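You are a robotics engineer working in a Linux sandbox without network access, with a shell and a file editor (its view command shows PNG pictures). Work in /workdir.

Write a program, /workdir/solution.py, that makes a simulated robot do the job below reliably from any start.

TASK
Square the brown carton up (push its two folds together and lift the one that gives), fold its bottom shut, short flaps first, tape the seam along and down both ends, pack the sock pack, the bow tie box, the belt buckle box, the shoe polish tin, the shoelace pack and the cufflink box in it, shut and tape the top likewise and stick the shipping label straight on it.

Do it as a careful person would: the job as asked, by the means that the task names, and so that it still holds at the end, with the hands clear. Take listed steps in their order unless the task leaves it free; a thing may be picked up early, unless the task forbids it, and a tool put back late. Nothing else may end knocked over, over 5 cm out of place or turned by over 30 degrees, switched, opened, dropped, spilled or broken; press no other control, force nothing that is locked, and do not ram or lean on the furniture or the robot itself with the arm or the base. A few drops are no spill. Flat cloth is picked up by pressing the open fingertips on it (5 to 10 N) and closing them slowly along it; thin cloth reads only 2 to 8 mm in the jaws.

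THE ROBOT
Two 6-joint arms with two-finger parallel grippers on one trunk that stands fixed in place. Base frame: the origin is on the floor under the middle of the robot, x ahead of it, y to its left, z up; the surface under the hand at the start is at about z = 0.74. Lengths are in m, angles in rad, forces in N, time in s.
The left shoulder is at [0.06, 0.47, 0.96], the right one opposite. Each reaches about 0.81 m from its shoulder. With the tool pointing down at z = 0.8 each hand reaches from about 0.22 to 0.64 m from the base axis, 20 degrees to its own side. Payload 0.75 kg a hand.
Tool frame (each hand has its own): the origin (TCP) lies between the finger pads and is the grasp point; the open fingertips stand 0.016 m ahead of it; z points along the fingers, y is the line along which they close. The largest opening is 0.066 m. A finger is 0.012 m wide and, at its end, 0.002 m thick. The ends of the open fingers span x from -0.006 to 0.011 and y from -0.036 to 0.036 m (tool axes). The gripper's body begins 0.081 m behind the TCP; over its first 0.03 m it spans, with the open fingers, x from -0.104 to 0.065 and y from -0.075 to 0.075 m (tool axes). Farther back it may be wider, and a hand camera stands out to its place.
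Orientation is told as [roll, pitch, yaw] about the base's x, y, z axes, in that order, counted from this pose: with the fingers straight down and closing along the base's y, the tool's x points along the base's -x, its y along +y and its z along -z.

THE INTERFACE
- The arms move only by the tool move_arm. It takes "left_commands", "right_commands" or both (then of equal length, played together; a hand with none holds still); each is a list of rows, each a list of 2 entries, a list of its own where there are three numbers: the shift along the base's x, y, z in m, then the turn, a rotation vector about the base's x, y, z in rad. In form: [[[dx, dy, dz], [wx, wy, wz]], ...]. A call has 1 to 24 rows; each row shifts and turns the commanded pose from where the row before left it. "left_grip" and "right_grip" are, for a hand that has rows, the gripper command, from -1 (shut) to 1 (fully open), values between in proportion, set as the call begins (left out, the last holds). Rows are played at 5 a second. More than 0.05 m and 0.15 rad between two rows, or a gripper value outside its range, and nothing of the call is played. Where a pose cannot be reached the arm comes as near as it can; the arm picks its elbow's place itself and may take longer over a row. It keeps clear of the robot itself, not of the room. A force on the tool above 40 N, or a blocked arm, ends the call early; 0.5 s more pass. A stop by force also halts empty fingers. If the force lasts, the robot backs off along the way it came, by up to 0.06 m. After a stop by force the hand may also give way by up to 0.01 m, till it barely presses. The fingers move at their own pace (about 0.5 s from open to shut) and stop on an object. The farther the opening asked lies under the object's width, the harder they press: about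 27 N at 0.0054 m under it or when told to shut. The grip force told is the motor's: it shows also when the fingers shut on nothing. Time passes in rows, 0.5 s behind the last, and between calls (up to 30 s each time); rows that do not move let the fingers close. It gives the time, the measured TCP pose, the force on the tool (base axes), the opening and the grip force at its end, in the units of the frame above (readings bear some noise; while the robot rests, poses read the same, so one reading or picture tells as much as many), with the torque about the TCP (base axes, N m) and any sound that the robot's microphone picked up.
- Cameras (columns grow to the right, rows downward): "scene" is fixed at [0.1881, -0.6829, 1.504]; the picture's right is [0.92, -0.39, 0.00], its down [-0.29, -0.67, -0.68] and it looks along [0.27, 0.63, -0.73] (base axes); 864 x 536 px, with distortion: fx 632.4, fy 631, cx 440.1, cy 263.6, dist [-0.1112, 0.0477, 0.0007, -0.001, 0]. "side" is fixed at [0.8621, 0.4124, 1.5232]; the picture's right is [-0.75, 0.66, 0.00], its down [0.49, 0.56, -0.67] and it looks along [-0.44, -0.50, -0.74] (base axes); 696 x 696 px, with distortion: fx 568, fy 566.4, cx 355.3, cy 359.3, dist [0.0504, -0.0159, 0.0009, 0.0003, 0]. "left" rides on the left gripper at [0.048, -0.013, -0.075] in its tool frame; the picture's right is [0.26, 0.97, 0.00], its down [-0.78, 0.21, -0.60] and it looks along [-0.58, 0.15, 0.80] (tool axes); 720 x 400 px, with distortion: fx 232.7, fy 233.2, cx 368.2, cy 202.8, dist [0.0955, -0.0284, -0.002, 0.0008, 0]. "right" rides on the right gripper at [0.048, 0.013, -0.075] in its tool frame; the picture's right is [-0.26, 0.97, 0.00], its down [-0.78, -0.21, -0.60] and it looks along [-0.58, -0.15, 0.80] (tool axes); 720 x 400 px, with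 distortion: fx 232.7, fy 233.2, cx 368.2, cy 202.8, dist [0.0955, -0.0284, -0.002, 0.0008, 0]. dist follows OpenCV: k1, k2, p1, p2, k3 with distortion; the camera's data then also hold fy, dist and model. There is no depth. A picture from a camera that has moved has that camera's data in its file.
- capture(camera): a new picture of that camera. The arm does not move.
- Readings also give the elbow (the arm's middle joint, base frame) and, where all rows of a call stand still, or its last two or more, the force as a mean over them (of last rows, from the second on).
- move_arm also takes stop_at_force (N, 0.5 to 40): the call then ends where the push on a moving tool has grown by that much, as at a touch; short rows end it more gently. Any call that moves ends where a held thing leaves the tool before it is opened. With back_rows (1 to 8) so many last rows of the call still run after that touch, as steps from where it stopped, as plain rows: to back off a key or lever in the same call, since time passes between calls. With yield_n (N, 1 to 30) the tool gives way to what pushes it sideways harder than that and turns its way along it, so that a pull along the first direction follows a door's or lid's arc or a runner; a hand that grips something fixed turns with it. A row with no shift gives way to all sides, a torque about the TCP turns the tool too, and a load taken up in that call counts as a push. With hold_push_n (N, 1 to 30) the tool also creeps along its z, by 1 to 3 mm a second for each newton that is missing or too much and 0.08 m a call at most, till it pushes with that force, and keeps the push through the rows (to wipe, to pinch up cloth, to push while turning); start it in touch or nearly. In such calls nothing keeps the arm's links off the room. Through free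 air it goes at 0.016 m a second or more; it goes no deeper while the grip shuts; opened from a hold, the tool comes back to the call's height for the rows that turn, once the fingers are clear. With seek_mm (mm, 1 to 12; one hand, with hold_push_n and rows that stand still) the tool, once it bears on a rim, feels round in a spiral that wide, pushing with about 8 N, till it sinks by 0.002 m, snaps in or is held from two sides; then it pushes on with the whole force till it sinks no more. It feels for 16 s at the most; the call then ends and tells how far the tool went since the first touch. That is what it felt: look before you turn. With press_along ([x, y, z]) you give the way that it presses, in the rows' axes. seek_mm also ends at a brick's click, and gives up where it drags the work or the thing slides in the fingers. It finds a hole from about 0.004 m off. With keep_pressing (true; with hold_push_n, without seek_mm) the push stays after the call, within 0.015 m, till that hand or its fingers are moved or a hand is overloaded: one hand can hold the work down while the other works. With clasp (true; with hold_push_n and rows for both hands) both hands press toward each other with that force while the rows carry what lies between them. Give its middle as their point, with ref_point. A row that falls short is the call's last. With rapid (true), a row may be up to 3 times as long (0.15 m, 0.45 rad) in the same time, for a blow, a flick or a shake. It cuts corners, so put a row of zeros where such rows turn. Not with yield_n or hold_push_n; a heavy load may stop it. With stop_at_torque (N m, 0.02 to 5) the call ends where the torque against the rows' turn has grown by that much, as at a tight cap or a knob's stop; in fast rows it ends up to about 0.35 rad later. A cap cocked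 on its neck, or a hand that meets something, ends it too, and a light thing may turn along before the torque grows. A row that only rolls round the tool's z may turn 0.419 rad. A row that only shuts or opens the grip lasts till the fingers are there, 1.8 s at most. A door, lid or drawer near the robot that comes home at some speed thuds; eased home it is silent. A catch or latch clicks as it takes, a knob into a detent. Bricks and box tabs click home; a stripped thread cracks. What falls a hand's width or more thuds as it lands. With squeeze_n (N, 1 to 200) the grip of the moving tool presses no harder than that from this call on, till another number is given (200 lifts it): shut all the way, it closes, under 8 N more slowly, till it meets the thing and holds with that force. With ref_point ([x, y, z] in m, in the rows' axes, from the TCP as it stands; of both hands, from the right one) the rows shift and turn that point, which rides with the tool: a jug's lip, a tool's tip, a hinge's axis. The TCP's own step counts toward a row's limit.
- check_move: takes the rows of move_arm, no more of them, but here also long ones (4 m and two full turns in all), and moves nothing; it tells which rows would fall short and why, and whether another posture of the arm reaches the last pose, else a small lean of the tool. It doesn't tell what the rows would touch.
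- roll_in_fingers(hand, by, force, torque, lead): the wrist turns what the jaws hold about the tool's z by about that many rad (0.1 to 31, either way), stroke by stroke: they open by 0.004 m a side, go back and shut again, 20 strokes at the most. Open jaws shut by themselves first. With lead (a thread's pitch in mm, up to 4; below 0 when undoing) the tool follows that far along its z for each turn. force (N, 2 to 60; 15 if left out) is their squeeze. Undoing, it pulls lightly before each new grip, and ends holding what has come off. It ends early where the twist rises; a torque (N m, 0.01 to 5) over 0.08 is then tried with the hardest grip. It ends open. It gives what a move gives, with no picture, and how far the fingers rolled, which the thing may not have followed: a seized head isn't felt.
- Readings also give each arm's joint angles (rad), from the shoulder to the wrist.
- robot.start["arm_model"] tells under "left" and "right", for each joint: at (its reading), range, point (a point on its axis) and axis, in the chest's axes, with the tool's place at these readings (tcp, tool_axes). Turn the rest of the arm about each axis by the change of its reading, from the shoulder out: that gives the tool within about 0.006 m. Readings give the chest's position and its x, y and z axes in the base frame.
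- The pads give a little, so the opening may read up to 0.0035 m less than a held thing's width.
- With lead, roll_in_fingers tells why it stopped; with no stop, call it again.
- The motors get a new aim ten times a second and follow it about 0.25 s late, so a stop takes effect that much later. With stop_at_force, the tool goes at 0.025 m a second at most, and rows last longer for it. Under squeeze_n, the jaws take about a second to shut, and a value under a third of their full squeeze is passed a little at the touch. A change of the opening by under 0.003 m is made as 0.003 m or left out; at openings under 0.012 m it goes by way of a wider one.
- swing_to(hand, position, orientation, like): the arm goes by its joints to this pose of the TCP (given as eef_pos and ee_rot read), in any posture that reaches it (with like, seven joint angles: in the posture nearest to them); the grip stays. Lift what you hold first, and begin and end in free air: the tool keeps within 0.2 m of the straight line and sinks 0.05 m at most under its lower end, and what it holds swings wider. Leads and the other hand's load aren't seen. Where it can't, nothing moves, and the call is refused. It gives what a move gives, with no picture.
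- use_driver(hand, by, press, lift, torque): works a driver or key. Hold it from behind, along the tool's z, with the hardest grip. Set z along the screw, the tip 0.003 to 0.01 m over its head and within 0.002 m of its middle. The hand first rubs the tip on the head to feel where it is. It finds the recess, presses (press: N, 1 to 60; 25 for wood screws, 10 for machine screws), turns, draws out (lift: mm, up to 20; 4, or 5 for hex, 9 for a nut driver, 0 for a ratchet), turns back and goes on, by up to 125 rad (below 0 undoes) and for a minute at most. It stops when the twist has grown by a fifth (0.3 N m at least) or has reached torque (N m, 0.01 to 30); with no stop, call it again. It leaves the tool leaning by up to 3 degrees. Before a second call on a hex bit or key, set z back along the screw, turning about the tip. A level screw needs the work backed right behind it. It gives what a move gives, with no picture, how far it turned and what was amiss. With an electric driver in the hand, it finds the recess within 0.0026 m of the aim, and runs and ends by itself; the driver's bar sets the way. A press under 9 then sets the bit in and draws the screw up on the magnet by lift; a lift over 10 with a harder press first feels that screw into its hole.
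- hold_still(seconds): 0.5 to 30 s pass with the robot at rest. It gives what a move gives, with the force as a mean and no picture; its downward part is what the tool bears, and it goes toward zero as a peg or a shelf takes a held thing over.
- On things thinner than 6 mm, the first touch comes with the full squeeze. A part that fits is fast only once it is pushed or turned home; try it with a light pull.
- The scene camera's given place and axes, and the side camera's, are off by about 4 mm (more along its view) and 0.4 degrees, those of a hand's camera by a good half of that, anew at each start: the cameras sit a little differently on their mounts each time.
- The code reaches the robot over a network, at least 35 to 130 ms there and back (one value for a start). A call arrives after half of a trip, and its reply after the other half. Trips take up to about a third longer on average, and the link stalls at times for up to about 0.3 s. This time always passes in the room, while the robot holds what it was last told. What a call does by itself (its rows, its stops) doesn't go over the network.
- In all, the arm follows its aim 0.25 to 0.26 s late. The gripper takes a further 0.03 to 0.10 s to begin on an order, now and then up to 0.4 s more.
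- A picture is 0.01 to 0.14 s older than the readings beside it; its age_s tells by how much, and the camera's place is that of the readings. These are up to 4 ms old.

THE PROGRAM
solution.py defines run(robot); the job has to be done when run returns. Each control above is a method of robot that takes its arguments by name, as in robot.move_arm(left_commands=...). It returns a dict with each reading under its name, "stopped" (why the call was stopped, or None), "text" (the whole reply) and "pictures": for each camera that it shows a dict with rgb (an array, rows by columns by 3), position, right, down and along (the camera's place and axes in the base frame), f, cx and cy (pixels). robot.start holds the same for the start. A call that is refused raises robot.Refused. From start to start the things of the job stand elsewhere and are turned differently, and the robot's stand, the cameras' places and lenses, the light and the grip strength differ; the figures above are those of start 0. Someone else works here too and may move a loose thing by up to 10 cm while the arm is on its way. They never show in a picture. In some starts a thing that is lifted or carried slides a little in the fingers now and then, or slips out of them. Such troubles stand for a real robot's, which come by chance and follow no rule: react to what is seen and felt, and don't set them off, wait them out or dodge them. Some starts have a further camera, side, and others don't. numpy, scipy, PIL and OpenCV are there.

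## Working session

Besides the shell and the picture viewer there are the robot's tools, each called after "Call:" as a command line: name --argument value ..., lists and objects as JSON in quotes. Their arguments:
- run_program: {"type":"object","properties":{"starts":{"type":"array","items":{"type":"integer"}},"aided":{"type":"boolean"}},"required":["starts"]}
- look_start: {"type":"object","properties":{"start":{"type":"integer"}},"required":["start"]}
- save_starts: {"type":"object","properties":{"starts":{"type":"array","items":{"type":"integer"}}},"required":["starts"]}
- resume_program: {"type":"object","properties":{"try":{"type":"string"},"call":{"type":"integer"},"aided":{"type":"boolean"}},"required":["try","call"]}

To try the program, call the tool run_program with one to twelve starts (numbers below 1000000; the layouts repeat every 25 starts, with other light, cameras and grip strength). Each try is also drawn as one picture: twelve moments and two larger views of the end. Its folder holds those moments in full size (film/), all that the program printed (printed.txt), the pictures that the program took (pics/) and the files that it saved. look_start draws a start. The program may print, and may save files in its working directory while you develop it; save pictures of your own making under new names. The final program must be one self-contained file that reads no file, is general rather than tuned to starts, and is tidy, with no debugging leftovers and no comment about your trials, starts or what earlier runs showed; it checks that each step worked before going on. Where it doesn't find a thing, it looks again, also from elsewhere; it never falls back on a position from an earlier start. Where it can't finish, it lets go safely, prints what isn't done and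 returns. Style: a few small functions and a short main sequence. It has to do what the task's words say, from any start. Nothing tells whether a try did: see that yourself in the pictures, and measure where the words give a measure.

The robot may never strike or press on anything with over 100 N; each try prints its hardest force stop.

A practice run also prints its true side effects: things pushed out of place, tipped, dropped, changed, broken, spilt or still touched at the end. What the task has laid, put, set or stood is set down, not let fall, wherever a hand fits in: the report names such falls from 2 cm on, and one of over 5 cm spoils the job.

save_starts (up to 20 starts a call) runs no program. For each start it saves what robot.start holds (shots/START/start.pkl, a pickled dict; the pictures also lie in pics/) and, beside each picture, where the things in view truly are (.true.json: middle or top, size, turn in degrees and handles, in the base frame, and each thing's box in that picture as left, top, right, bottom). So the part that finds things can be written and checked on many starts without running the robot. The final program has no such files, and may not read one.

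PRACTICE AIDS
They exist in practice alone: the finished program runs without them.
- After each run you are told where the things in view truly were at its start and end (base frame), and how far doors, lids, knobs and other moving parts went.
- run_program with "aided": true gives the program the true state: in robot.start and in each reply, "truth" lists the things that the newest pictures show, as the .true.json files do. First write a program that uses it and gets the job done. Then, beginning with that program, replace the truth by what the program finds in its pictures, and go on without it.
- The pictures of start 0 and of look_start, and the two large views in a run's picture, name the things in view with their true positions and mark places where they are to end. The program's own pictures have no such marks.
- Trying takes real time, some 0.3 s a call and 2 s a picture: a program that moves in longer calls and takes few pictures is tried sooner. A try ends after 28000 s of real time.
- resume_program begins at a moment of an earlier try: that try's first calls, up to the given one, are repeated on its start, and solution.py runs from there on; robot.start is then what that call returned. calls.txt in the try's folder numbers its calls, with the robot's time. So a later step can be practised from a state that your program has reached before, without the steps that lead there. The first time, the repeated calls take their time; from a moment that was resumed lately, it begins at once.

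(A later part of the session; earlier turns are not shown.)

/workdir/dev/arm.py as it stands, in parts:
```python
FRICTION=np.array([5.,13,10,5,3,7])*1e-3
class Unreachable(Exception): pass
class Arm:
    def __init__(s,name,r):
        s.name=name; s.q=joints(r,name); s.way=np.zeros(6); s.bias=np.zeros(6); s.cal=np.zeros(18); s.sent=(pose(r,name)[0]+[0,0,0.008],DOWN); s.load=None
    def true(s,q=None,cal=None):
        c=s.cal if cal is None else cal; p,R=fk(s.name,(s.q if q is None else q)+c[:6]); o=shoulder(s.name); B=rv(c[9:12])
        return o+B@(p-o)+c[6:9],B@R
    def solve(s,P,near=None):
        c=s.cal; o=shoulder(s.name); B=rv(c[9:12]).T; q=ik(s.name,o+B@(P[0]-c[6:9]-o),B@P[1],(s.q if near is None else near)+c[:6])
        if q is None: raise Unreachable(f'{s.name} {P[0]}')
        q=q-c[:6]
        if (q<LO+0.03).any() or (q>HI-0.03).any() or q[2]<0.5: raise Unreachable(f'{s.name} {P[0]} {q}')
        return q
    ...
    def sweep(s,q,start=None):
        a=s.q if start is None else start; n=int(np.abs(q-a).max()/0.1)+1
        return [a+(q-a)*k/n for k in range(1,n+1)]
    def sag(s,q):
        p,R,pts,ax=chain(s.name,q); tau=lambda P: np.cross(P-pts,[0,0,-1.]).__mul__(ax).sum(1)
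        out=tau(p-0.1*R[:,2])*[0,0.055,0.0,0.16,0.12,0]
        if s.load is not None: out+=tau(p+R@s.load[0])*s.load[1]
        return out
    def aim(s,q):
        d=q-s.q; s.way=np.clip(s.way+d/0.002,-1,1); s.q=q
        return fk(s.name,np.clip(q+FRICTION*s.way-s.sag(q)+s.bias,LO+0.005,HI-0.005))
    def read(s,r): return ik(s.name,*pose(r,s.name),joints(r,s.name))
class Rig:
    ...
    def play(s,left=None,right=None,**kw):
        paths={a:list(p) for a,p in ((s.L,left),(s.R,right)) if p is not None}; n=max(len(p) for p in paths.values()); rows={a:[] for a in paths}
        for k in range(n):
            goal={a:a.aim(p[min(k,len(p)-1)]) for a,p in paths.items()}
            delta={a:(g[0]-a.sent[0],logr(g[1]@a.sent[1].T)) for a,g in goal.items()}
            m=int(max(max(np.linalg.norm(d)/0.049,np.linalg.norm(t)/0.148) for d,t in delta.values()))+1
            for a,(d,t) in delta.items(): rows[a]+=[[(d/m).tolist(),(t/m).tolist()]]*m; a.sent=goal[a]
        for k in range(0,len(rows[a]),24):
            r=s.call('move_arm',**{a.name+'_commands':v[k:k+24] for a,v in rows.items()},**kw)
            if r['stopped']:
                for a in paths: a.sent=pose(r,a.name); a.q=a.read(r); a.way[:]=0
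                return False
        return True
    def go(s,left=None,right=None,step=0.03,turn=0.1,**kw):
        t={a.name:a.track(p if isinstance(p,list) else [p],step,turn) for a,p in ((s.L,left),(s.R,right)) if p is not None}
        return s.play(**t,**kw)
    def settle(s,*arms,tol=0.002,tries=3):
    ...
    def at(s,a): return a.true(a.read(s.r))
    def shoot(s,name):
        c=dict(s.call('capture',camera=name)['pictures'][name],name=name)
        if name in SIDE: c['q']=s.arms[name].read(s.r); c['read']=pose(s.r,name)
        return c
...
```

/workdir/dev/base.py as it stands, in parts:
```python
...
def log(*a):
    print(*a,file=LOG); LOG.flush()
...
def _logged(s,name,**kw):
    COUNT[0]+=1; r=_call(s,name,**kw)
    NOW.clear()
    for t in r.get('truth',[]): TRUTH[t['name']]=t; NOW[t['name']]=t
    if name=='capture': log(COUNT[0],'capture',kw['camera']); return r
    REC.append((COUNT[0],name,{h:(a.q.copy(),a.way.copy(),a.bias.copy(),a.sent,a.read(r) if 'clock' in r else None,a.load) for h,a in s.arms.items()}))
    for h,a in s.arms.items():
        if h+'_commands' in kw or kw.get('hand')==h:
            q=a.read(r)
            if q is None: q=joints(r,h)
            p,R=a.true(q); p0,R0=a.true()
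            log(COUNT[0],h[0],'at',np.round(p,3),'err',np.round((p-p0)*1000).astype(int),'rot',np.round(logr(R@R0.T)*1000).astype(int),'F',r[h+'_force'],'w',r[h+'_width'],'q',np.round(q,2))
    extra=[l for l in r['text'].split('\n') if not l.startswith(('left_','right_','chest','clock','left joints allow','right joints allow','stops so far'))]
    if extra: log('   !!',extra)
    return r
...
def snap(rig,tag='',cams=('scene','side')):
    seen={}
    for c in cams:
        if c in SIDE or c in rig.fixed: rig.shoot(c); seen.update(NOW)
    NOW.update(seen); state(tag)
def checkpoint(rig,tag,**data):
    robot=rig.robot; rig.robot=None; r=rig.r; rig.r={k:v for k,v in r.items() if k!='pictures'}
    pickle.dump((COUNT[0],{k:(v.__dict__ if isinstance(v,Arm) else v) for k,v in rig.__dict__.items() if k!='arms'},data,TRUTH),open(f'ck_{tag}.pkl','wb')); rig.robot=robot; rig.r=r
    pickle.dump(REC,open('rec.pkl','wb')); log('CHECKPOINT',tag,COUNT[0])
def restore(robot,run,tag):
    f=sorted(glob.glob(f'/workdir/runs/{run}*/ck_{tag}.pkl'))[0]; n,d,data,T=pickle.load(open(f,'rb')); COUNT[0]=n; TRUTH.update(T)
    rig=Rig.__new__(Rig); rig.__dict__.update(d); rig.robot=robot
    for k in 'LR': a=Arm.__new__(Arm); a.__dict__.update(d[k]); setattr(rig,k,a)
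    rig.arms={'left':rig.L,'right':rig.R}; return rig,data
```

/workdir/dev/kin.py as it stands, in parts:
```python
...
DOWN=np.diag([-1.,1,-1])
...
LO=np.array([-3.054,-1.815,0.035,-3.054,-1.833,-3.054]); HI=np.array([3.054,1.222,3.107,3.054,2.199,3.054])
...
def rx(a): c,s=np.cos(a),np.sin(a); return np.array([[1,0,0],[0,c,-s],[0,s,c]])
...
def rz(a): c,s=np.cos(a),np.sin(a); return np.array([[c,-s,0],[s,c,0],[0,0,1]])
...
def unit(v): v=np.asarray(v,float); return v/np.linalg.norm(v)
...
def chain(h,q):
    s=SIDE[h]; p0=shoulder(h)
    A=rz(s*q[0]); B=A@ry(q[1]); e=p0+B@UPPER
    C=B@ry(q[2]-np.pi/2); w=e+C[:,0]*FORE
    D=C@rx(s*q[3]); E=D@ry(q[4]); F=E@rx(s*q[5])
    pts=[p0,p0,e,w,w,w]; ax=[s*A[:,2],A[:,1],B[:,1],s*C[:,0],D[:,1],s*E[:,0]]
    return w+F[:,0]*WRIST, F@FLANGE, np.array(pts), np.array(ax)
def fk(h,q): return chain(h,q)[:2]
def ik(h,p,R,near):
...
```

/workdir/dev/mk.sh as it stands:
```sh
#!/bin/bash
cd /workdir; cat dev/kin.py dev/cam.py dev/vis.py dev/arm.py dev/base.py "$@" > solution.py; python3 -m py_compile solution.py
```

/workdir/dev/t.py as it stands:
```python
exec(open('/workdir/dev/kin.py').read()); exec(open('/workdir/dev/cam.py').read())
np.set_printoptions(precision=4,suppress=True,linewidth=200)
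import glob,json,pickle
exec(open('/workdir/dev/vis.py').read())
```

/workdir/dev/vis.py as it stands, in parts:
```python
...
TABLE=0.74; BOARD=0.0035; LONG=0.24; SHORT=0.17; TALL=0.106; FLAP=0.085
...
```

View /workdir/runs/008_start24/film.png

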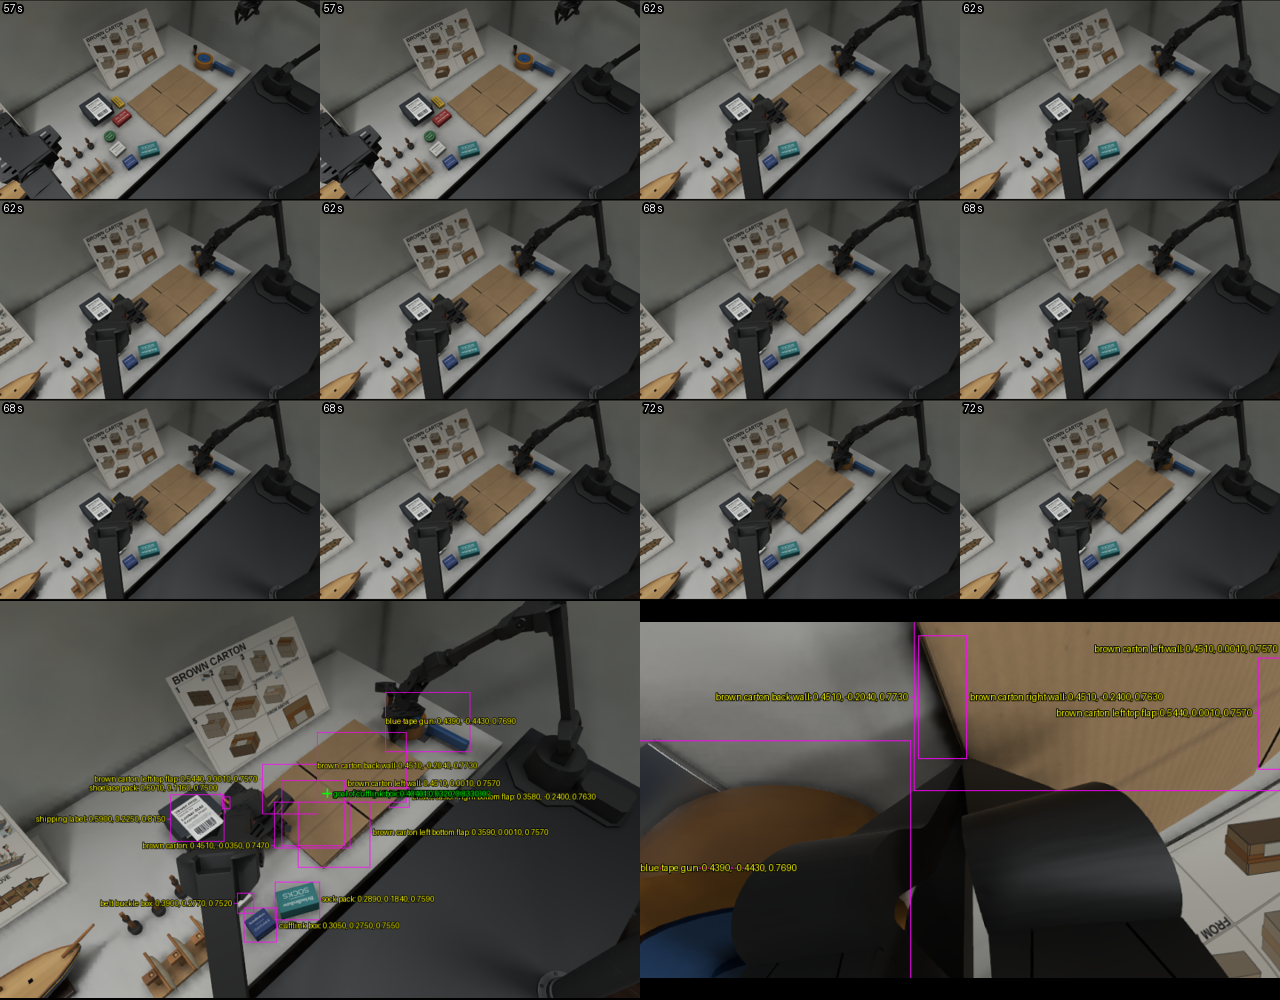

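```bash
cd /workdir; dev/lg . 008 | tail -40; python3 -c "
import json
for t in json.load(open('shots/24/pics/000_scene.true.json')): print(t)
" | cut -c1-260
```

```text
35 l at [0.429 0.1 0.834] err [-3 0 0] rot [-1 6 -2] F [-9.4,6.3,2.9] w 0.0 q [0.64 0.6 1.52 0.5 0.86 0.33]
35 r at [ 0.425 -0.345 0.835] err [-5 -1 0] rot [ 2 5 -1] F [0.0,-0.8,2.8] w 0.0 q [ 0.17 0.3 2.03 0.47 0.82 -0.19]
36 l at [0.432 0.1 0.761] err [-1 1 0] rot [-1 0 -2] F [-7.7,6.7,2.9] w 0.0 q [0.66 0.75 1.5 0.49 0.74 0.3 ]
36 r at [ 0.426 -0.345 0.76 ] err [-4 0 1] rot [-4 8 -4] F [0.6,0.3,3.7] w 0.0 q [ 0.17 0.5 2.04 0.58 0.64 -0.35]
37 r at [ 0.431 -0.343 0.759] err [ 1 1 -1] rot [ 1 -3 4] F [-6.2,-1.0,3.4] w 0.0 q [ 0.17 0.51 2.02 0.59 0.64 -0.37]
38 l at [0.432 0.095 0.754] err [0 2 1] rot [-1 0 3] F [-10.0,9.5,6.6] w 0.0 q [0.67 0.78 1.48 0.49 0.73 0.31]
38 r at [ 0.433 -0.332 0.757] err [3 0 0] rot [ 1 -2 0] F [-7.0,-2.5,2.6] w 0.0 q [ 0.2 0.52 2.01 0.6 0.63 -0.34]
 ## 39 touch ([0.43,-0.035,0.742],-90.0,0) inside [0.383,-0.035,0.829] | wall 2 2 | bot . . . -0 | top . 0 . -0 | gun ([0.439,-0.443,0.769],5.0,0,[[0.347,-0.468,0.769]])
40 l at [0.434 0.093 0.754] err [1 7 1] rot [ 7 9 11] F [-12.9,15.1,9.5] w 0.0 q [0.67 0.79 1.46 0.47 0.75 0.34]
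40 r at [ 0.437 -0.33 0.757] err [ 6 -8 -1] rot [ -1 -6 -19] F [-5.5,-7.3,6.3] w 0.0 q [ 0.2 0.53 2. 0.6 0.62 -0.32]
 ## 41 0.01 ([0.431,-0.032,0.742],-89.0,0) inside [0.384,-0.033,0.829] | wall 2 2 | bot . . . -0 | top . 0 . -0 | gun ([0.439,-0.443,0.769],5.0,0,[[0.347,-0.468,0.769]])
42 l at [0.438 0.093 0.754] err [ 5 14 1] rot [11 7 15] F [-12.9,18.2,11.2] w 0.0 q [0.66 0.8 1.44 0.46 0.76 0.35]
42 r at [ 0.438 -0.33 0.757] err [ 8 -18 -2] rot [ -4 -8 -30] F [-7.0,-11.5,3.9] w 0.0 q [ 0.2 0.53 2. 0.6 0.62 -0.31]
 ## 43 0.02 ([0.434,-0.033,0.742],-90.0,0) inside [0.387,-0.033,0.829] | wall 2 2 | bot . . . -0 | top . 0 . -0 | gun ([0.439,-0.443,0.769],5.0,0,[[0.347,-0.468,0.769]])
44 l at [0.444 0.092 0.754] err [11 20 1] rot [16 7 24] F [-13.4,21.6,12.9] w 0.0 q [0.66 0.81 1.41 0.44 0.78 0.37]
44 r at [ 0.442 -0.332 0.757] err [ 12 -29 -4] rot [-13 -14 -45] F [-7.3,-16.3,3.0] w 0.0 q [ 0.2 0.53 1.99 0.58 0.61 -0.28]
 ## 46 0.03 ([0.439,-0.034,0.742],-90.0,0) inside [0.392,-0.034,0.829] | wall 2 2 | bot . . . -0 | top . 0 . -0 | gun ([0.439,-0.443,0.769],5.0,0,[[0.347,-0.468,0.769]])
47 l at [0.449 0.091 0.754] err [16 26 1] rot [24 7 33] F [-15.6,25.8,13.3] w 0.0 q [0.66 0.82 1.38 0.42 0.79 0.4 ]
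47 r at [ 0.446 -0.333 0.762] err [ 16 -40 -3] rot [-21 -10 -68] F [-0.3,-20.3,-6.7] w 0.0 q [ 0.2 0.52 1.98 0.55 0.62 -0.23]
 ## 48 0.04 ([0.444,-0.035,0.743],-90.0,1) inside [0.397,-0.034,0.83] | wall 2 2 | bot . . . -0 | top . 0 . -0 | gun ([0.439,-0.443,0.769],5.0,0,[[0.347,-0.468,0.769]])
49 l at [0.453 0.091 0.754] err [20 33 1] rot [30 9 40] F [-15.8,28.6,15.2] w 0.0 q [0.66 0.83 1.36 0.41 0.81 0.42]
49 r at [ 0.451 -0.332 0.767] err [ 20 -50 -3] rot [-26 -13 -82] F [1.2,-25.4,-0.7] w 0.0 q [ 0.21 0.51 1.96 0.53 0.63 -0.19]
 ## 50 0.05 ([0.448,-0.035,0.742],-90.0,0) inside [0.401,-0.035,0.829] | wall 5.5 5.5 | bot . . . -0 | top . 0 . -0 | gun ([0.439,-0.443,0.769],5.0,0,[[0.347,-0.468,0.769]])
51 l at [0.455 0.091 0.754] err [23 37 1] rot [31 10 46] F [-16.1,30.9,15.3] w 0.0 q [0.65 0.84 1.35 0.41 0.81 0.42]
51 r at [ 0.453 -0.33 0.782] err [ 23 -53 -3] rot [-24 -15 -82] F [-1.6,-25.8,-4.1] w 0.0 q [ 0.21 0.48 1.95 0.5 0.66 -0.15]
 ## 52 0.055 ([0.451,-0.035,0.742],-90.0,0) inside [0.404,-0.035,0.829] | wall 10.6 10.6 | bot . 0 . -0 | top . 0 . . | gun ([0.439,-0.443,0.769],5.0,0,[[0.347,-0.468,0.769]])
53 l at [0.455 0.091 0.754] err [23 36 1] rot [31 11 45] F [0.2,0.6,0.7] w 0.0 q [0.65 0.84 1.35 0.41 0.81 0.42]
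53 r at [ 0.453 -0.332 0.783] err [ 23 -54 -22] rot [-26 -15 -84] F [-3.5,-1.5,0.7] w 0.0 q [ 0.21 0.47 1.96 0.5 0.66 -0.14]
 !! ['stopped in row 1 (left hand): the force on the tool passed its limit at 40 N (the readings are from after the stop); the commanded pose is now the measured one']
 ## 54 0.055 ([0.451,-0.035,0.747],-90.0,2) inside [0.404,-0.032,0.833] | wall 5.2 5.2 | bot . 0 . -0 | top . 0 . . | gun ([0.439,-0.443,0.769],5.0,0,[[0.347,-0.468,0.769]])
CHECKPOINT end 55
time_s
things
```

```bash
cd /workdir; cat > dev/a5.py <<'E'
exec(open('/workdir/dev/t.py').read())
import re
REC=pickle.load(open('runs/008_start24/rec.pkl','rb')); F={}
for l in open('runs/008_start24/log.txt'):
    m=re.match(r'(\d+) ([lr]) at.* F (\[.*?\])',l)
    if m: F[int(m[1]),m[2]]=np.array(eval(m[3]))
for h in ('left','right'):
  for n,name,d in REC:
    if n>52 or (n,h[0]) not in F: continue
    q,way,bias,sent,rd,load=d[h]; qc=ik(h,*sent,q); p,R,pts,ax=chain(h,rd); J=np.cross(ax,p-pts)
    print(h[0],n,'dq',np.round((qc-rd)*1000).astype(int),'tau',np.round(-J@F[n,h[0]],2))
E
python3 dev/a5.py; cat runs/008_start24/printed.txt | head -20; head -c 600 shots/24/pics/000_scene.true.json
```

```text
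l 35 dq [  2 -10 -18   4  -5   9] tau [-1.12  0.09 -2.96  0.17 -2.11 -0.  ]
l 36 dq [  6 -13 -15  -4  -2   0] tau [-0.33 -0.51 -3.05  0.34 -1.82 -0.  ]
l 38 dq [  8  -8 -20  -4  -1  10] tau [-0.18  0.64 -3.39  0.38 -2.37 -0.  ]
l 40 dq [ 17  -5 -23   3  -6   3] tau [ 0.83  1.01 -4.72  0.77 -3.25  0.  ]
l 42 dq [ 31  -3 -28   7  -7  10] tau [ 2.06  1.54 -4.9   1.06 -3.44 -0.  ]
l 44 dq [ 45  -4 -25  12 -13  10] tau [ 3.27  2.   -5.24  1.36 -3.74 -0.  ]
l 47 dq [ 57  -4 -22  23 -20   5] tau [ 4.18  1.4  -6.59  1.75 -4.48  0.  ]
l 49 dq [ 71   0 -28  27 -25   8] tau [ 5.31  2.09 -6.64  2.01 -4.72 -0.  ]
l 51 dq [ 79   1 -32  26 -24  11] tau [ 6.18  1.83 -7.15  2.29 -4.93 -0.  ]
r 35 dq [ 6  4 -9  5 -1 -3] tau [ 0.29  1.03  0.59 -0.02 -0.01 -0.  ]
r 36 dq [ -2   0  -3  14  -2 -20] tau [-0.03  1.52  0.94 -0.19  0.01 -0.  ]
r 37 dq [ -8  -5 -14  11   0 -13] tau [-0.44  0.03 -2.11  0.21 -1.19  0.  ]
r 38 dq [  4  -5 -11  16  -4  -8] tau [-0.07 -0.49 -2.71  0.4  -1.25  0.  ]
r 40 dq [ 24  -7 -12  15   2  -4] tau [ 1.91  1.06 -1.78  0.71 -0.77 -0.  ]
r 42 dq [ 50  -6 -20  12   4  13] tau [ 3.27 -0.34 -3.23  1.28 -0.78  0.  ]
r 44 dq [ 75  -8 -22  18  10  17] tau [ 5.09 -0.93 -3.93  1.8  -0.6   0.  ]
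r 47 dq [100 -30 -20  36  11   1] tau [ 7.66 -3.55 -3.22  2.41  0.96 -0.  ]
r 49 dq [122 -30 -20  47  10   0] tau [ 9.93 -1.06 -1.86  2.75  1.32 -0.  ]
r 51 dq [131 -31 -17  43   6  14] tau [ 9.75 -2.91 -3.79  3.14  0.62 -0.  ]
{"time_s": 0.0, "things": [{"name": "brown carton", "centre": [0.43, -0.035, 0.742], "size": [0.24, 0.106, 0.004], "yaw": -90.0, "tilt": 0, "foot_top_z": [0.74, 0.743], "box": [371, 282, 478, 339]}, {"name": "sock pack", "centre": [0.289, 0.184, 0.759], "size": [0.085, 0.05, 0.038], "yaw": 62.0, "tilt": 0, "foot_top_z": [0.74, 0.778], "box": [371, 379, 431, 430]}, {"name": "brown carton inside", "top": [0.383, -0.035, 0.828], "size": [0.228, 0.158], "yaw": -90.0}, {"name": "bow tie box", "centre": [0.507, 0.162, 0.753], "size": [0.085, 0.048, 0.026], "yaw": 92.0, "tilt": 0, "foot_top_z": [0.74
```

```bash
cd /workdir; python3 - <<'E'
import re
s=open('dev/arm.py').read()
s=s.replace("FRICTION=np.array([5.,13,10,5,3,7])*1e-3","FRICTION=np.array([5.,13,10,5,3,7])*1e-3; GIVE=np.array([12.5,6,4,13,7,20])*1e-3")
s=s.replace("class Arm:\n","class Arm:\n    push=np.zeros(3); pushed=np.zeros(3)\n")
s=s.replace("""    def aim(s,q):
        d=q-s.q; s.way=np.clip(s.way+d/0.002,-1,1); s.q=q
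        return fk(s.name,np.clip(q+FRICTION*s.way-s.sag(q)+s.bias,LO+0.005,HI-0.005))""","""    def aim(s,q,part=1):
        d=q-s.q; s.way=np.clip(s.way+d/0.002,-1,1); s.q=q; p,R,pts,ax=chain(s.name,q); F=np.array(s.pushed)*(1-part)+np.array(s.push)*part
        if part==1: s.pushed=s.push
        return fk(s.name,np.clip(q+FRICTION*s.way-s.sag(q)+s.bias+GIVE*(np.cross(ax,p-pts)@F),LO+0.005,HI-0.005))""")
s=s.replace("goal={a:a.aim(p[min(k,len(p)-1)]) for a,p in paths.items()}","goal={a:a.aim(p[min(k,len(p)-1)],(k+1)/n) for a,p in paths.items()}")
s=s.replace("a.q=a.read(r); a.way[:]=0","a.q=a.read(r); a.way[:]=0; a.push=a.pushed=np.zeros(3)")
open('dev/arm.py','w').write(s)
s=open('dev/base.py').read()
s=s.replace("a.read(r) if 'clock' in r else None,a.load)","a.read(r) if 'clock' in r else None,a.load,r.get(h+'_force'),r.get(h+'_moment'))")
open('dev/base.py','w').write(s)
E
cat > dev/e5.py <<'E'
def tip(P,R,y=0): return (np.array(P,float)-R@[0.002,y,0.016],R)
def run(robot):
    rig,d=restore(robot,'006','cal'); L,R=rig.L,rig.R; f=d['flat']; C=rz(f[2]); o=np.array([f[0],f[1],TABLE]); W=lambda x,y,z:o+C@[x,y,z]; n0=np.array([0,0,1.5,0,1,0]); rad=np.radians
    Lp=lambda t,y=0.123,z=0.0:tip(W(0,y,z),C@rx(-rad(t))@DOWN)
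    Rp=lambda t,y,z:tip(W(0,-0.29+y,z),C@rx(rad(t))@DOWN)
    up=lambda P,z:(P[0]+[0,0,z],P[1])
    rig.play(left=L.sweep(L.solve(up(Lp(25,0.13),0.08),n0)),right=R.sweep(R.solve(up(Rp(22,-0.012,0),0.08),n0)),left_grip=-1,right_grip=-1)
    rig.go(left=Lp(22,0.13,0.006),right=Rp(22,-0.012,0.005)); rig.settle(L,R)
    rig.go(left=Lp(22,0.123,-0.001),right=Rp(22,0,0.002),step=0.005); snap(rig,'touch',['side'])
    for F,th in [(10,2),(20,2),(24,5),(22,10),(16,20),(10,35),(7,50),(5,65)]:
        th=rad(th); y,z=0.17*(1-np.cos(th)),0.17*np.sin(th); u=C@unit([0,0.41-y,-z]); R.push=F*u; L.push=-F*u*[1,1,0]+[0,0,-1]
        ok=rig.go(left=[Lp(22,0.123,-0.001)]*3,right=Rp(22+np.degrees(th)*0.3,y,z-0.004),step=0.01); snap(rig,F,['side'])
        if not ok: break
    rig.shoot('scene'); checkpoint(rig,'65')
    R.push=L.push=np.zeros(3)
    for th in (55,45,35,25):
        th=rad(th); y,z=0.17*(1-np.cos(th)),0.17*np.sin(th)
        rig.go(left=Lp(22,0.123,-0.001),right=Rp(22+np.degrees(th)*0.3,y,z-0.004),step=0.01); snap(rig,np.degrees(th),['side'])
    checkpoint(rig,'end')
E
dev/mk.sh dev/e5.py
```

```text
(no output)
```

Call:
resume_program --try "006_start24" --call 34 --aided true

```text
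start 24: the program ran to its end; ended at 80 s after 30 calls; force stops 0; side effects: prize carton right is still touched; prize carton left is still touched; picture: runs/009_start24/film.png
truly, at the start (base frame, m): brown carton middle [0.43, -0.035, 0.742], turned -90.0 degrees; sock pack middle [0.289, 0.184, 0.759], turned 62.0 degrees; brown carton inside top [0.383, -0.035, 0.828], turned -90.0 degrees; bow tie box middle [0.507, 0.162, 0.753], turned 92.0 degrees; belt buckle box middle [0.39, 0.277, 0.752], turned -87.0 degrees; shoe polish tin middle [0.467, 0.264, 0.751], turned 97.0 degrees; shoelace pack middle [0.601, 0.116, 0.75], turned -1.0 degrees; cufflink box middle [0.305, 0.275, 0.755], turned -95.0 degrees; shipping label middle [0.59, 0.225, 0.815], turned -90.0 degrees; small sail middle [0.355, 0.381, 0.779], turned -90.0 degrees; small sail middle [0.355, 0.436, 0.779], turned -90.0 degrees; topmast middle [0.49, 0.355, 0.783], turned -70.0 degrees; brown carton front bottom flap middle [0.334, -0.035, 0.742], turned to 0.0 degrees (shut 90.0, open 0.0); brown carton back bottom flap middle [0.334, -0.205, 0.752], turned to 0.0 degrees (shut 90.0, open 0.0); brown carton left bottom flap middle [0.338, 0.0, 0.749], turned to 0.0 degrees (shut 90.0, open 0.0); brown carton back wall middle [0.43, -0.205, 0.752], turned to 178.0 degrees (shut 90.0, open 0.0)
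truly, at the end (base frame, m): sock pack middle [0.289, 0.184, 0.759], turned 62.0 degrees; brown carton inside top [0.388, -0.013, 0.848], turned -91.0 degrees; bow tie box middle [0.507, 0.162, 0.753], turned 92.0 degrees; belt buckle box middle [0.39, 0.277, 0.752], turned -87.0 degrees; shoe polish tin middle [0.467, 0.264, 0.751], turned 97.0 degrees; shoelace pack middle [0.601, 0.116, 0.75], turned -1.0 degrees; cufflink box middle [0.305, 0.275, 0.755], turned -95.0 degrees; shipping label middle [0.59, 0.225, 0.815], turned -90.0 degrees; brown carton left wall middle [0.434, 0.008, 0.763], turned to 2.0 degrees (shut 90.0, open 0.0); brown carton right wall middle [0.432, -0.23, 0.8], turned to 2.0 degrees (shut 90.0, open 0.0); brown carton left top flap middle [0.527, 0.007, 0.763], turned to 0.0 degrees (shut 90.0, open 0.0); brown carton back wall middle [0.432, -0.194, 0.801], turned to 178.0 degrees (shut 90.0, open 0.0); brown carton left bottom flap middle [0.342, 0.009, 0.764], turned to 0.0 degrees (shut 90.0, open 0.0); brown carton right bottom flap middle [0.34, -0.228, 0.801], turned to -0.0 degrees (shut 90.0, open 0.0); blue tape gun middle [0.439, -0.443, 0.769], turned 5.0 degrees; brown carton front top flap middle [0.53, -0.029, 0.762], turned to 0.0 degrees (shut 90.0, open 0.0)
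truly, parts that move: brown carton front bottom flap turns from 90 (shut) to 0 (open) degrees: 0 at the start, 0 to 0 on the way, 0 at the end; brown carton back bottom flap turns from 90 (shut) to 0 (open) degrees: 0 at the start, 0 to 0 on the way, 0 at the end; brown carton left bottom flap turns from 90 (shut) to 0 (open) degrees: 0 at the start, 0 to 0 on the way, 0 at the end; brown carton back wall turns from 90 (shut) to 0 (open) degrees: 178 at the start, 178 to 178 on the way, 178 at the end; brown carton left wall turns from 90 (shut) to 0 (open) degrees: 2 at the start, 2 to 2 on the way, 2 at the end; brown carton right wall turns from 90 (shut) to 0 (open) degrees: 2 at the start, 2 to 2 on the way, 2 at the end; brown carton right bottom flap turns from 90 (shut) to 0 (open) degrees: -0 at the start, -0 to -0 on the way, -0 at the end; brown carton left top flap turns from 90 (shut) to 0 (open) degrees: 0 at the start, 0 to 0 on the way, 0 at the end
```

```bash
cd /workdir; W=130 dev/lg | tail -42; python3 dev/mont.py 0 side 0.6 4 100,100,696,600 2:
```

```text
38 l at [0.432 0.093 0.754] err [-1 1 0] rot [-1 0 3] F [-9.2,8.0,4.0] w 0.0 q [0.67 0.78 1.48 0.49 0.73 0.32]
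38 r at [ 0.433 -0.332 0.757] err [3 0 0] rot [ 1 -2 0] F [-7.0,-2.5,2.6] w 0.0 q [ 0.2 0.52 2.01 0.6 0.63 -0.34]
 ## 39 touch ([0.43,-0.034,0.742],-90.0,0) inside [0.383,-0.035,0.829] | wall 2 2 | bot . . . -0 | top . 0 . -0 | gun ([0.439,-0.4
40 l at [0.432 0.093 0.754] err [-1 0 0] rot [ 0 -2 1] F [-5.5,14.8,3.1] w 0.0 q [0.67 0.78 1.48 0.48 0.73 0.32]
40 r at [ 0.434 -0.33 0.757] err [4 2 0] rot [ 7 -10 5] F [-0.4,-8.4,4.5] w 0.0 q [ 0.19 0.53 2.01 0.63 0.63 -0.38]
 ## 41 10 ([0.43,-0.033,0.742],-90.0,0) inside [0.383,-0.033,0.829] | wall 2 2 | bot . . . -0 | top . 0 . -0 | gun ([0.439,-0.443,
42 l at [0.432 0.093 0.754] err [-1 0 0] rot [ 0 -4 1] F [-6.8,25.0,3.8] w 0.0 q [0.67 0.78 1.48 0.48 0.73 0.32]
42 r at [ 0.434 -0.33 0.757] err [4 2 0] rot [ 5 -12 11] F [5.8,-15.2,3.0] w 0.0 q [ 0.19 0.53 2.01 0.63 0.63 -0.38]
 ## 43 20 ([0.43,-0.033,0.742],-90.0,0) inside [0.382,-0.033,0.829] | wall 2 2 | bot . . . -0 | top . 0 . -0 | gun ([0.439,-0.443,
44 l at [0.432 0.093 0.754] err [-1 0 0] rot [ 2 -4 -3] F [-11.1,31.8,3.6] w 0.0 q [0.67 0.78 1.48 0.48 0.73 0.32]
44 r at [ 0.431 -0.33 0.766] err [1 2 0] rot [ -1 -10 14] F [8.0,-18.8,-5.3] w 0.0 q [ 0.19 0.5 2.02 0.63 0.65 -0.38]
 ## 45 24 ([0.429,-0.033,0.744],-90.0,1) inside [0.381,-0.031,0.831] | wall 2 2 | bot . . . -0 | top . 0 . -0 | gun ([0.439,-0.443
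46 l at [0.431 0.093 0.754] err [-1 0 0] rot [ 4 -3 -8] F [-6.7,26.9,4.8] w 0.0 q [0.67 0.78 1.48 0.48 0.74 0.31]
46 r at [ 0.431 -0.33 0.779] err [ 0 0 -1] rot [ -4 -13 20] F [5.4,-19.2,-4.6] w 0.0 q [ 0.18 0.46 2.03 0.63 0.68 -0.39]
 ## 47 22 ([0.428,-0.033,0.748],-90.0,3) inside [0.381,-0.028,0.835] | wall 2 2 | bot . 0 . . | top . 0 . -0 | gun ([0.439,-0.443,
48 l at [0.431 0.093 0.754] err [-1 0 0] rot [ 3 -2 -2] F [-6.3,21.0,4.2] w 0.0 q [0.67 0.78 1.48 0.48 0.74 0.32]
48 r at [ 0.432 -0.328 0.809] err [ 2 -4 1] rot [ -7 -13 4] F [3.4,-16.2,-3.3] w 0.0 q [ 0.16 0.4 2.03 0.65 0.75 -0.38]
 ## 49 16 ([0.429,-0.032,0.757],-90.0,7) inside [0.382,-0.021,0.843] | wall 2 2 | bot . 0 . . | top . 0 . -0 | gun ([0.439,-0.443,
50 l at [0.432 0.093 0.754] err [-1 0 0] rot [ 3 0 -1] F [-7.9,17.3,5.1] w 0.0 q [0.67 0.78 1.48 0.48 0.74 0.32]
50 r at [ 0.439 -0.321 0.848] err [ 8 -17 1] rot [-16 -26 -14] F [-2.0,-19.6,-0.7] w 0.0 q [ 0.15 0.32 2. 0.69 0.84 -0.36]
 ## 51 10 ([0.431,-0.03,0.769],-89.0,13) inside [0.384,-0.011,0.853] | wall 2 2 | bot . 0 . -0 | top . 0 . -0 | gun None
52 l at [0.432 0.094 0.754] err [-1 1 0] rot [ 4 2 -2] F [-2.9,9.4,6.4] w 0.0 q [0.67 0.78 1.48 0.48 0.74 0.32]
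52 r at [ 0.45 -0.31 0.884] err [ 20 -35 5] rot [-22 -38 -66] F [-0.2,-24.3,3.1] w 0.0 q [ 0.15 0.27 1.97 0.74 0.89 -0.31]
 ## 53 7 ([0.435,-0.026,0.78],-87.0,19) inside [0.386,-0.001,0.862] | wall 2 2 | bot . 0 . -0 | top . 0 . -0 | gun None
54 l at [0.432 0.094 0.754] err [-1 1 0] rot [ 2 5 -1] F [-1.3,0.5,1.4] w 0.0 q [0.67 0.78 1.48 0.48 0.74 0.32]
54 r at [ 0.459 -0.306 0.899] err [ 28 -67 -3] rot [-67 -53 -97] F [1.4,-0.2,2.3] w 0.0 q [ 0.15 0.25 1.95 0.77 0.9 -0.3 ]
 !! ['stopped in row 4 (right hand): the arm was blocked (hand on something outside); the commanded pose is now the measured one']
 ## 55 5 ([0.437,-0.025,0.784],-86.0,21) inside [0.388,0.003,0.865] | wall 2 2 | bot . 0 . -0 | top . 0 . -0 | gun None
CHECKPOINT 65 56
57 l at [0.44 0.102 0.754] err [ 8 10 0] rot [10 -4 12] F [-3.5,9.5,-0.3] w 0.0 q [0.65 0.78 1.47 0.47 0.74 0.32]
57 r at [ 0.452 -0.3 0.892] err [ 21 -36 4] rot [ -5 -31 -76] F [2.3,-18.6,6.9] w 0.0 q [ 0.16 0.27 1.96 0.79 0.91 -0.32]
 ## 58 55.0 None inside [0.393,0.01,0.864] | wall 2 2 | bot . 0 . -0 | top 0 0 . -0 | gun None
59 l at [0.441 0.103 0.754] err [ 8 10 1] rot [11 -5 12] F [-1.4,7.7,-0.6] w 0.0 q [0.65 0.78 1.47 0.47 0.74 0.32]
59 r at [ 0.442 -0.306 0.872] err [ 12 -20 2] rot [ -2 -27 -33] F [1.6,-8.9,4.6] w 0.0 q [ 0.16 0.29 1.98 0.75 0.88 -0.34]
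 ## 60 45.0 None inside [0.392,0.006,0.859] | wall 2 2 | bot . 0 . -0 | top 0 0 . -0 | gun None
61 l at [0.441 0.101 0.755] err [8 9 1] rot [ 5 -9 14] F [-2.5,7.7,-1.7] w 0.0 q [0.65 0.78 1.48 0.47 0.74 0.32]
61 r at [ 0.437 -0.313 0.848] err [ 7 -9 1] rot [ 4 -20 -6] F [0.1,-3.3,3.2] w 0.0 q [ 0.16 0.33 2. 0.71 0.85 -0.37]
 ## 62 35.0 None inside [0.391,-0.002,0.854] | wall 2 2 | bot . 0 . -0 | top . 0 . -0 | gun ([0.439,-0.443,0.769],5.0,0,[[0.347,-0
63 l at [0.438 0.097 0.755] err [5 4 1] rot [ 4 -7 6] F [-2.2,4.0,-3.2] w 0.0 q [0.66 0.78 1.47 0.47 0.74 0.32]
63 r at [ 0.435 -0.322 0.825] err [ 4 -4 3] rot [ 6 -19 2] F [1.4,-0.4,2.6] w 0.0 q [ 0.16 0.37 2.02 0.68 0.79 -0.39]
 ## 64 25.0 None inside [0.388,-0.013,0.848] | wall 2 2 | bot . 0 . -0 | top . 0 . -0 | gun ([0.439,-0.443,0.769],5.0,0,[[0.347,-0
CHECKPOINT end 64
/workdir/runs/009_start24 12
```

View /workdir/v/m.png

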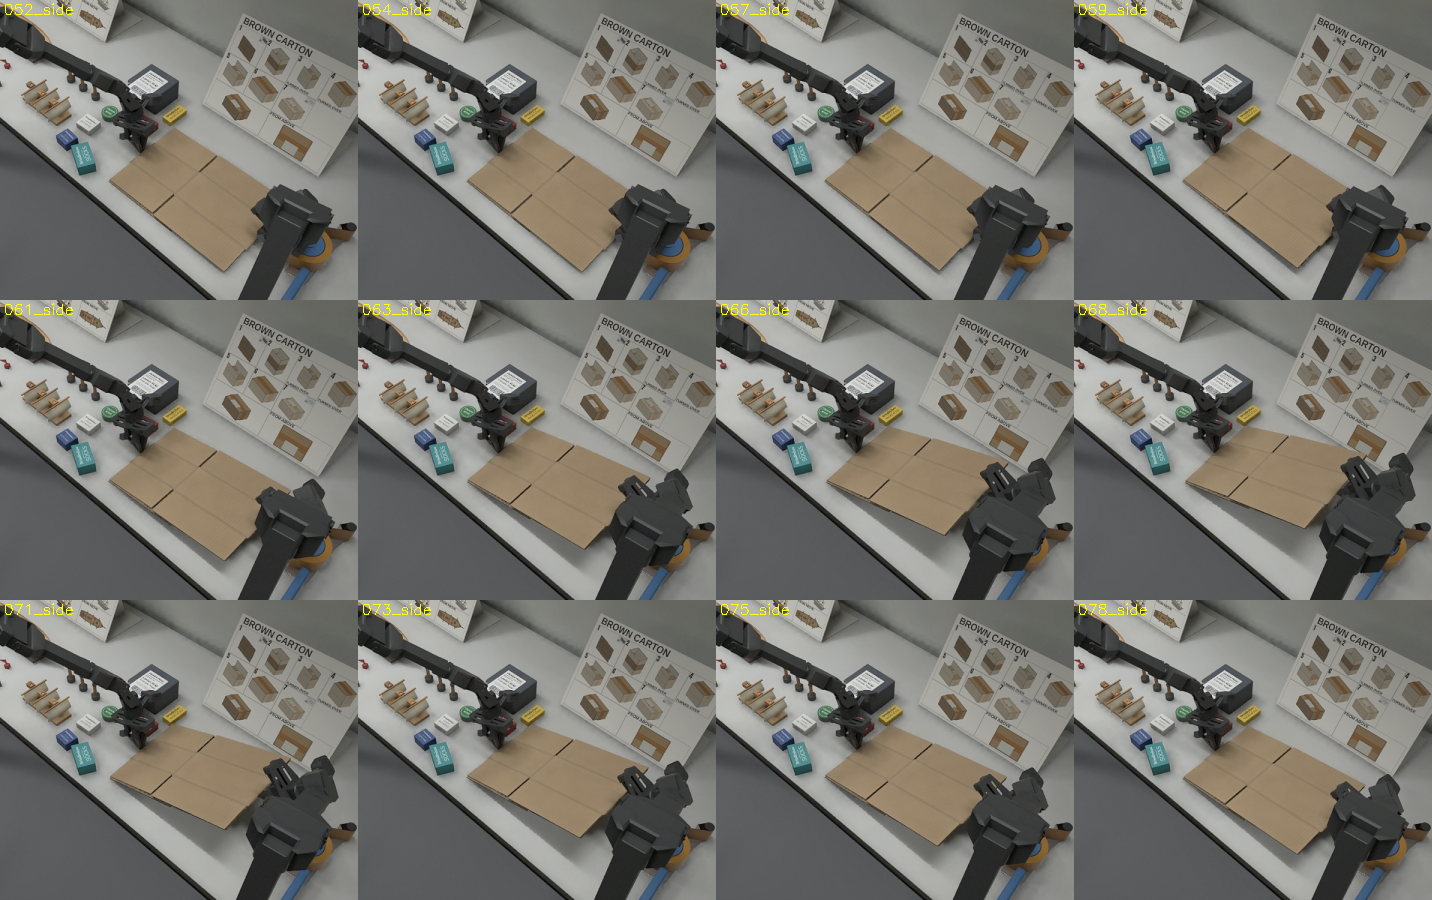

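```bash
cd /workdir; cat > dev/e5.py <<'E'
def tip(P,R,y=0): return (np.array(P,float)-R@[0.002,y,0.016],R)
def ang(rig):
    rig.shoot('side'); return NOW.get('brown carton right wall',NOW.get('brown carton left wall',{})).get('now'),NOW.get('brown carton',{}).get('centre',[0,0,0])[2]
def run(robot):
    rig,d=restore(robot,'006','cal'); L,R=rig.L,rig.R; f=d['flat']; C=rz(f[2]); o=np.array([f[0],f[1],TABLE]); W=lambda x,y,z:o+C@[x,y,z]; n0=np.array([0,0,1.5,0,1,0]); rad=np.radians
    Lp=lambda t,y=0.123,z=0.0:tip(W(0,y,z),C@rx(-rad(t))@DOWN)
    Rp=lambda t,y,z:tip(W(0,-0.29+y,z),C@rx(rad(t))@DOWN)
    up=lambda P,z:(P[0]+[0,0,z],P[1])
    rig.play(left=L.sweep(L.solve(up(Lp(25,0.13),0.08),n0)),right=R.sweep(R.solve(up(Rp(22,-0.012,0),0.08),n0)),left_grip=-1,right_grip=-1)
    for tl,tr,zr in [(27,27,0.002),(22,22,0.002),(17,17,0.002),(33,27,0.002),(27,33,0.002),(22,27,0.002),(27,17,0.002),(27,22,0.002)]:
        L.push=R.push=np.zeros(3); 
        rig.go(left=Lp(tl,0.132,0.006),right=Rp(tr,-0.012,0.005)); rig.settle(L,R)
        rig.go(left=Lp(tl,0.123,-0.001),right=Rp(tr,0,zr),step=0.005); out=[]; L.way[:]=0
        for F,dz in [(12,0),(12,0.006),(16,0.006),(20,0.006),(24,0.006),(28,0.006),(32,0.006)]:
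            u=C@[0,1,0]; R.push=F*u; L.push=-0.9*F*u+[0,0,-1]
            ok=rig.go(left=[Lp(tl,0.123,-0.001)]*2,right=Rp(tr,0,zr+dz),step=0.01); a=ang(rig); out.append((F,rig.r['right_force'][1],a))
            if not ok or (a[0] or 0)>3: break
        L.push=R.push=np.zeros(3); rig.go(left=[Lp(tl,0.123,-0.001)]*3,right=Rp(tr,0,zr)); rig.go(left=Lp(tl,0.132,0.003),right=Rp(tr,-0.012,0.005))
        log('RES',tl,tr,out[2:],'after',ang(rig))
    checkpoint(rig,'end')
E
dev/mk.sh dev/e5.py
```

```text
(no output)
```

Call:
resume_program --try "006_start24" --call 34 --aided true

```text
start 24: the program ran to its end; ended at 143 s after 124 calls; force stops 13, the hardest at 56 N; side effects: prize carton back is still touched; picture: runs/010_start24/film.png
truly, at the start (base frame, m): brown carton middle [0.43, -0.035, 0.742], turned -90.0 degrees; sock pack middle [0.289, 0.184, 0.759], turned 62.0 degrees; brown carton inside top [0.383, -0.035, 0.828], turned -90.0 degrees; bow tie box middle [0.507, 0.162, 0.753], turned 92.0 degrees; belt buckle box middle [0.39, 0.277, 0.752], turned -87.0 degrees; shoe polish tin middle [0.467, 0.264, 0.751], turned 97.0 degrees; shoelace pack middle [0.601, 0.116, 0.75], turned -1.0 degrees; cufflink box middle [0.305, 0.275, 0.755], turned -95.0 degrees; shipping label middle [0.59, 0.225, 0.815], turned -90.0 degrees; small sail middle [0.355, 0.381, 0.779], turned -90.0 degrees; small sail middle [0.355, 0.436, 0.779], turned -90.0 degrees; topmast middle [0.49, 0.355, 0.783], turned -70.0 degrees; brown carton front bottom flap middle [0.334, -0.035, 0.742], turned to 0.0 degrees (shut 90.0, open 0.0); brown carton back bottom flap middle [0.334, -0.205, 0.752], turned to 0.0 degrees (shut 90.0, open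 0.0); brown carton left bottom flap middle [0.338, 0.0, 0.749], turned to 0.0 degrees (shut 90.0, open 0.0); brown carton back wall middle [0.43, -0.205, 0.752], turned to 178.0 degrees (shut 90.0, open 0.0)
truly, at the end (base frame, m): brown carton middle [0.429, -0.126, 0.746], turned -85.0 degrees; sock pack middle [0.289, 0.184, 0.759], turned 62.0 degrees; brown carton inside top [0.382, -0.133, 0.833], turned -85.0 degrees; bow tie box middle [0.507, 0.162, 0.753], turned 92.0 degrees; belt buckle box middle [0.39, 0.277, 0.752], turned -87.0 degrees; shoe polish tin middle [0.467, 0.264, 0.751], turned 97.0 degrees; shoelace pack middle [0.601, 0.116, 0.75], turned -1.0 degrees; cufflink box middle [0.305, 0.275, 0.755], turned -95.0 degrees; shipping label middle [0.59, 0.225, 0.815], turned -90.0 degrees; brown carton back wall middle [0.443, -0.296, 0.75], turned to 178.0 degrees (shut 90.0, open 0.0); brown carton back bottom flap middle [0.347, -0.304, 0.75], turned to 0.0 degrees (shut 90.0, open 0.0); brown carton back top flap middle [0.539, -0.288, 0.75], turned to 0.1 degrees (shut 90.0, open 0.0); blue tape gun middle [0.458, -0.477, 0.769], turned 3.0 degrees; brown carton left wall middle [0.426, -0.092, 0.754], turned to 2.0 degrees (shut 90.0, open 0.0); brown carton left top flap middle [0.518, -0.084, 0.754], turned to 0.0 degrees (shut 90.0, open 0.0); brown carton left bottom flap middle [0.334, -0.1, 0.754], turned to 0.0 degrees (shut 90.0, open 0.0)
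truly, parts that move: brown carton front bottom flap turns from 90 (shut) to 0 (open) degrees: 0 at the start, 0 to 0 on the way, 0 at the end; brown carton back bottom flap turns from 90 (shut) to 0 (open) degrees: 0 at the start, 0 to 0 on the way, 0 at the end; brown carton left bottom flap turns from 90 (shut) to 0 (open) degrees: 0 at the start, 0 to 0 on the way, 0 at the end; brown carton back wall turns from 90 (shut) to 0 (open) degrees: 178 at the start, 174.8 to 178 on the way, 178 at the end; brown carton left wall turns from 90 (shut) to 0 (open) degrees: 2 at the start, 2 to 5.2 on the way, 2 at the end; brown carton right wall turns from 90 (shut) to 0 (open) degrees: 2 at the start, 2 to 5.2 on the way, 2 at the end; brown carton right bottom flap turns from 90 (shut) to 0 (open) degrees: -0 at the start, -0 to 0.3 on the way, 0.3 at the end; brown carton left top flap turns from 90 (shut) to 0 (open) degrees: 0 at the start, 0 to 0 on the way, 0 at the end
```

```bash
cd /workdir; W=230 dev/lg 'RES|!!'
```

```text
RES 27 27 [(16,-14.1,(2.8,0.742)),(20,-18.9,(2.9,0.742)),(24,-21.1,(3.1,0.742))] after (2.0,0.742)
 !! ['stopped in row 2 (left hand): the arm was blocked; the commanded pose is now the measured one']
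RES 22 22 [(16,-12.2,(2.0,0.745)),(20,-16.2,(2.0,0.745)),(24,-20.2,(2.0,0.745)),(28,-25.1,(2.0,0.745)),(32,-0.8,(5.2,0.742))] after (2.0,0.742)
 !! ['stopped in row 2 (right hand): the arm was blocked; the commanded pose is now the measured one']
RES 17 17 [(16,-13.3,(2.0,0.745)),(20,-18.6,(2.0,0.745)),(24,-20.5,(2.0,0.745)),(28,-23.5,(2.3,0.745)),(32,-1.0,(5.2,0.742))] after (2.0,0.742)
RES 33 27 [(16,-13.5,(2.0,0.743)),(20,-17.7,(3.2,0.742))] after (2.0,0.742)
 !! ['stopped in row 1 (right hand): the force on the tool passed its limit at 40 N (the readings are from after the stop); the commanded pose is now the measured one']
 !! ['stopped in row 4 (right hand): the force on the tool passed its limit at 40 N (the readings are from after the stop); the commanded pose is now the measured one']
 !! ['stopped in row 2 (right hand): the force on the tool passed its limit at 40 N (the readings are from after the stop); the commanded pose is now the measured one']
 !! ['stopped in row 3 (right hand): the force on the tool passed its limit at 43 N (the readings are from after the stop); the commanded pose is now the measured one']
RES 27 33 [] after (2.0,0.742)
RES 22 27 [(16,-6.4,(2.0,0.746)),(20,-5.5,(2.0,0.746)),(24,-6.6,(2.0,0.746)),(28,-5.7,(2.0,0.746)),(32,-4.6,(2.0,0.746))] after (2.0,0.746)
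 !! ['stopped in row 1 (right hand): the force on the tool passed its limit at 40 N (the readings are from after the stop); the commanded pose is now the measured one']
 !! ['stopped in row 3 (right hand): the force on the tool passed its limit at 46 N (the readings are from after the stop); the commanded pose is now the measured one']
 !! ['stopped in row 2 (right hand): the force on the tool passed its limit at 44 N (the readings are from after the stop); the commanded pose is now the measured one']
 !! ['stopped in row 3 (right hand): the force on the tool passed its limit at 48 N (the readings are from after the stop); the commanded pose is now the measured one']
RES 27 17 [] after (2.0,0.746)
 !! ['stopped in row 1 (right hand): the force on the tool passed its limit at 46 N (the readings are from after the stop); the commanded pose is now the measured one']
 !! ['stopped in row 3 (right hand): the force on the tool passed its limit at 44 N (the readings are from after the stop); the commanded pose is now the measured one']
 !! ['stopped in row 2 (right hand): the force on the tool passed its limit at 56 N (the readings are from after the stop); the commanded pose is now the measured one']
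 !! ['stopped in row 3 (right hand): the force on the tool passed its limit at 47 N (the readings are from after the stop); the commanded pose is now the measured one']
 !! ['stopped in row 2 (right hand): the force on the tool passed its limit at 43 N (the readings are from after the stop); the commanded pose is now the measured one']
RES 27 22 [] after (2.0,0.746)
```

```bash
cd /workdir; cat > dev/e5.py <<'E'
def tip(P,R,y=0): return (np.array(P,float)-R@[0.002,y,0.016],R)
def run(robot):
    rig,d=restore(robot,'006','cal'); L,R=rig.L,rig.R; f=d['flat']; C=rz(f[2]); o=np.array([f[0],f[1],TABLE]); W=lambda x,y,z:o+C@[x,y,z]; n0=np.array([0,0,1.5,0,1,0]); rad=np.radians
    Lp=lambda t,y=0.123,z=0.0:tip(W(0,y,z),C@rx(-rad(t))@DOWN)
    Rp=lambda t,y,z:tip(W(0,-0.29+y,z),C@rx(rad(t))@DOWN)
    up=lambda P,z:(P[0]+[0,0,z],P[1])
    rig.play(left=L.sweep(L.solve(up(Lp(27,0.13),0.08),n0)),right=R.sweep(R.solve(up(Rp(27,-0.012,0),0.08),n0)),left_grip=-1,right_grip=-1)
    rig.go(left=Lp(27,0.13,0.006),right=Rp(27,-0.012,0.005)); rig.settle(L,R)
    rig.go(left=Lp(27,0.123,-0.001),right=Rp(27,0,0.002),step=0.005); L.way[:]=0
    for F,th in [(12,2),(24,2),(24,5),(24,10),(20,20),(14,35),(10,50),(7,65),(6,75)]:
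        th=rad(th); y,z=0.17*(1-np.cos(th)),0.17*np.sin(th); u=C@unit([0,0.41-y,-z]); R.push=F*u; L.push=-F*u*[1,1,0]*0.9+[0,0,-1]
        ok=rig.go(left=[Lp(27,0.123,-0.001)]*3,right=Rp(27,y,z-0.004),step=0.01); snap(rig,F,['side'])
        if not ok: break
    rig.shoot('scene'); checkpoint(rig,'75')
    R.push=L.push=np.zeros(3)
    for th in (70,60,50,40,30):
        th=rad(th); y,z=0.17*(1-np.cos(th)),0.17*np.sin(th)
        rig.go(left=Lp(27,0.123,-0.001),right=Rp(27,y,z-0.004),step=0.01); snap(rig,np.degrees(th),['side'])
    checkpoint(rig,'end')
E
dev/mk.sh dev/e5.py
```

```text
(no output)
```

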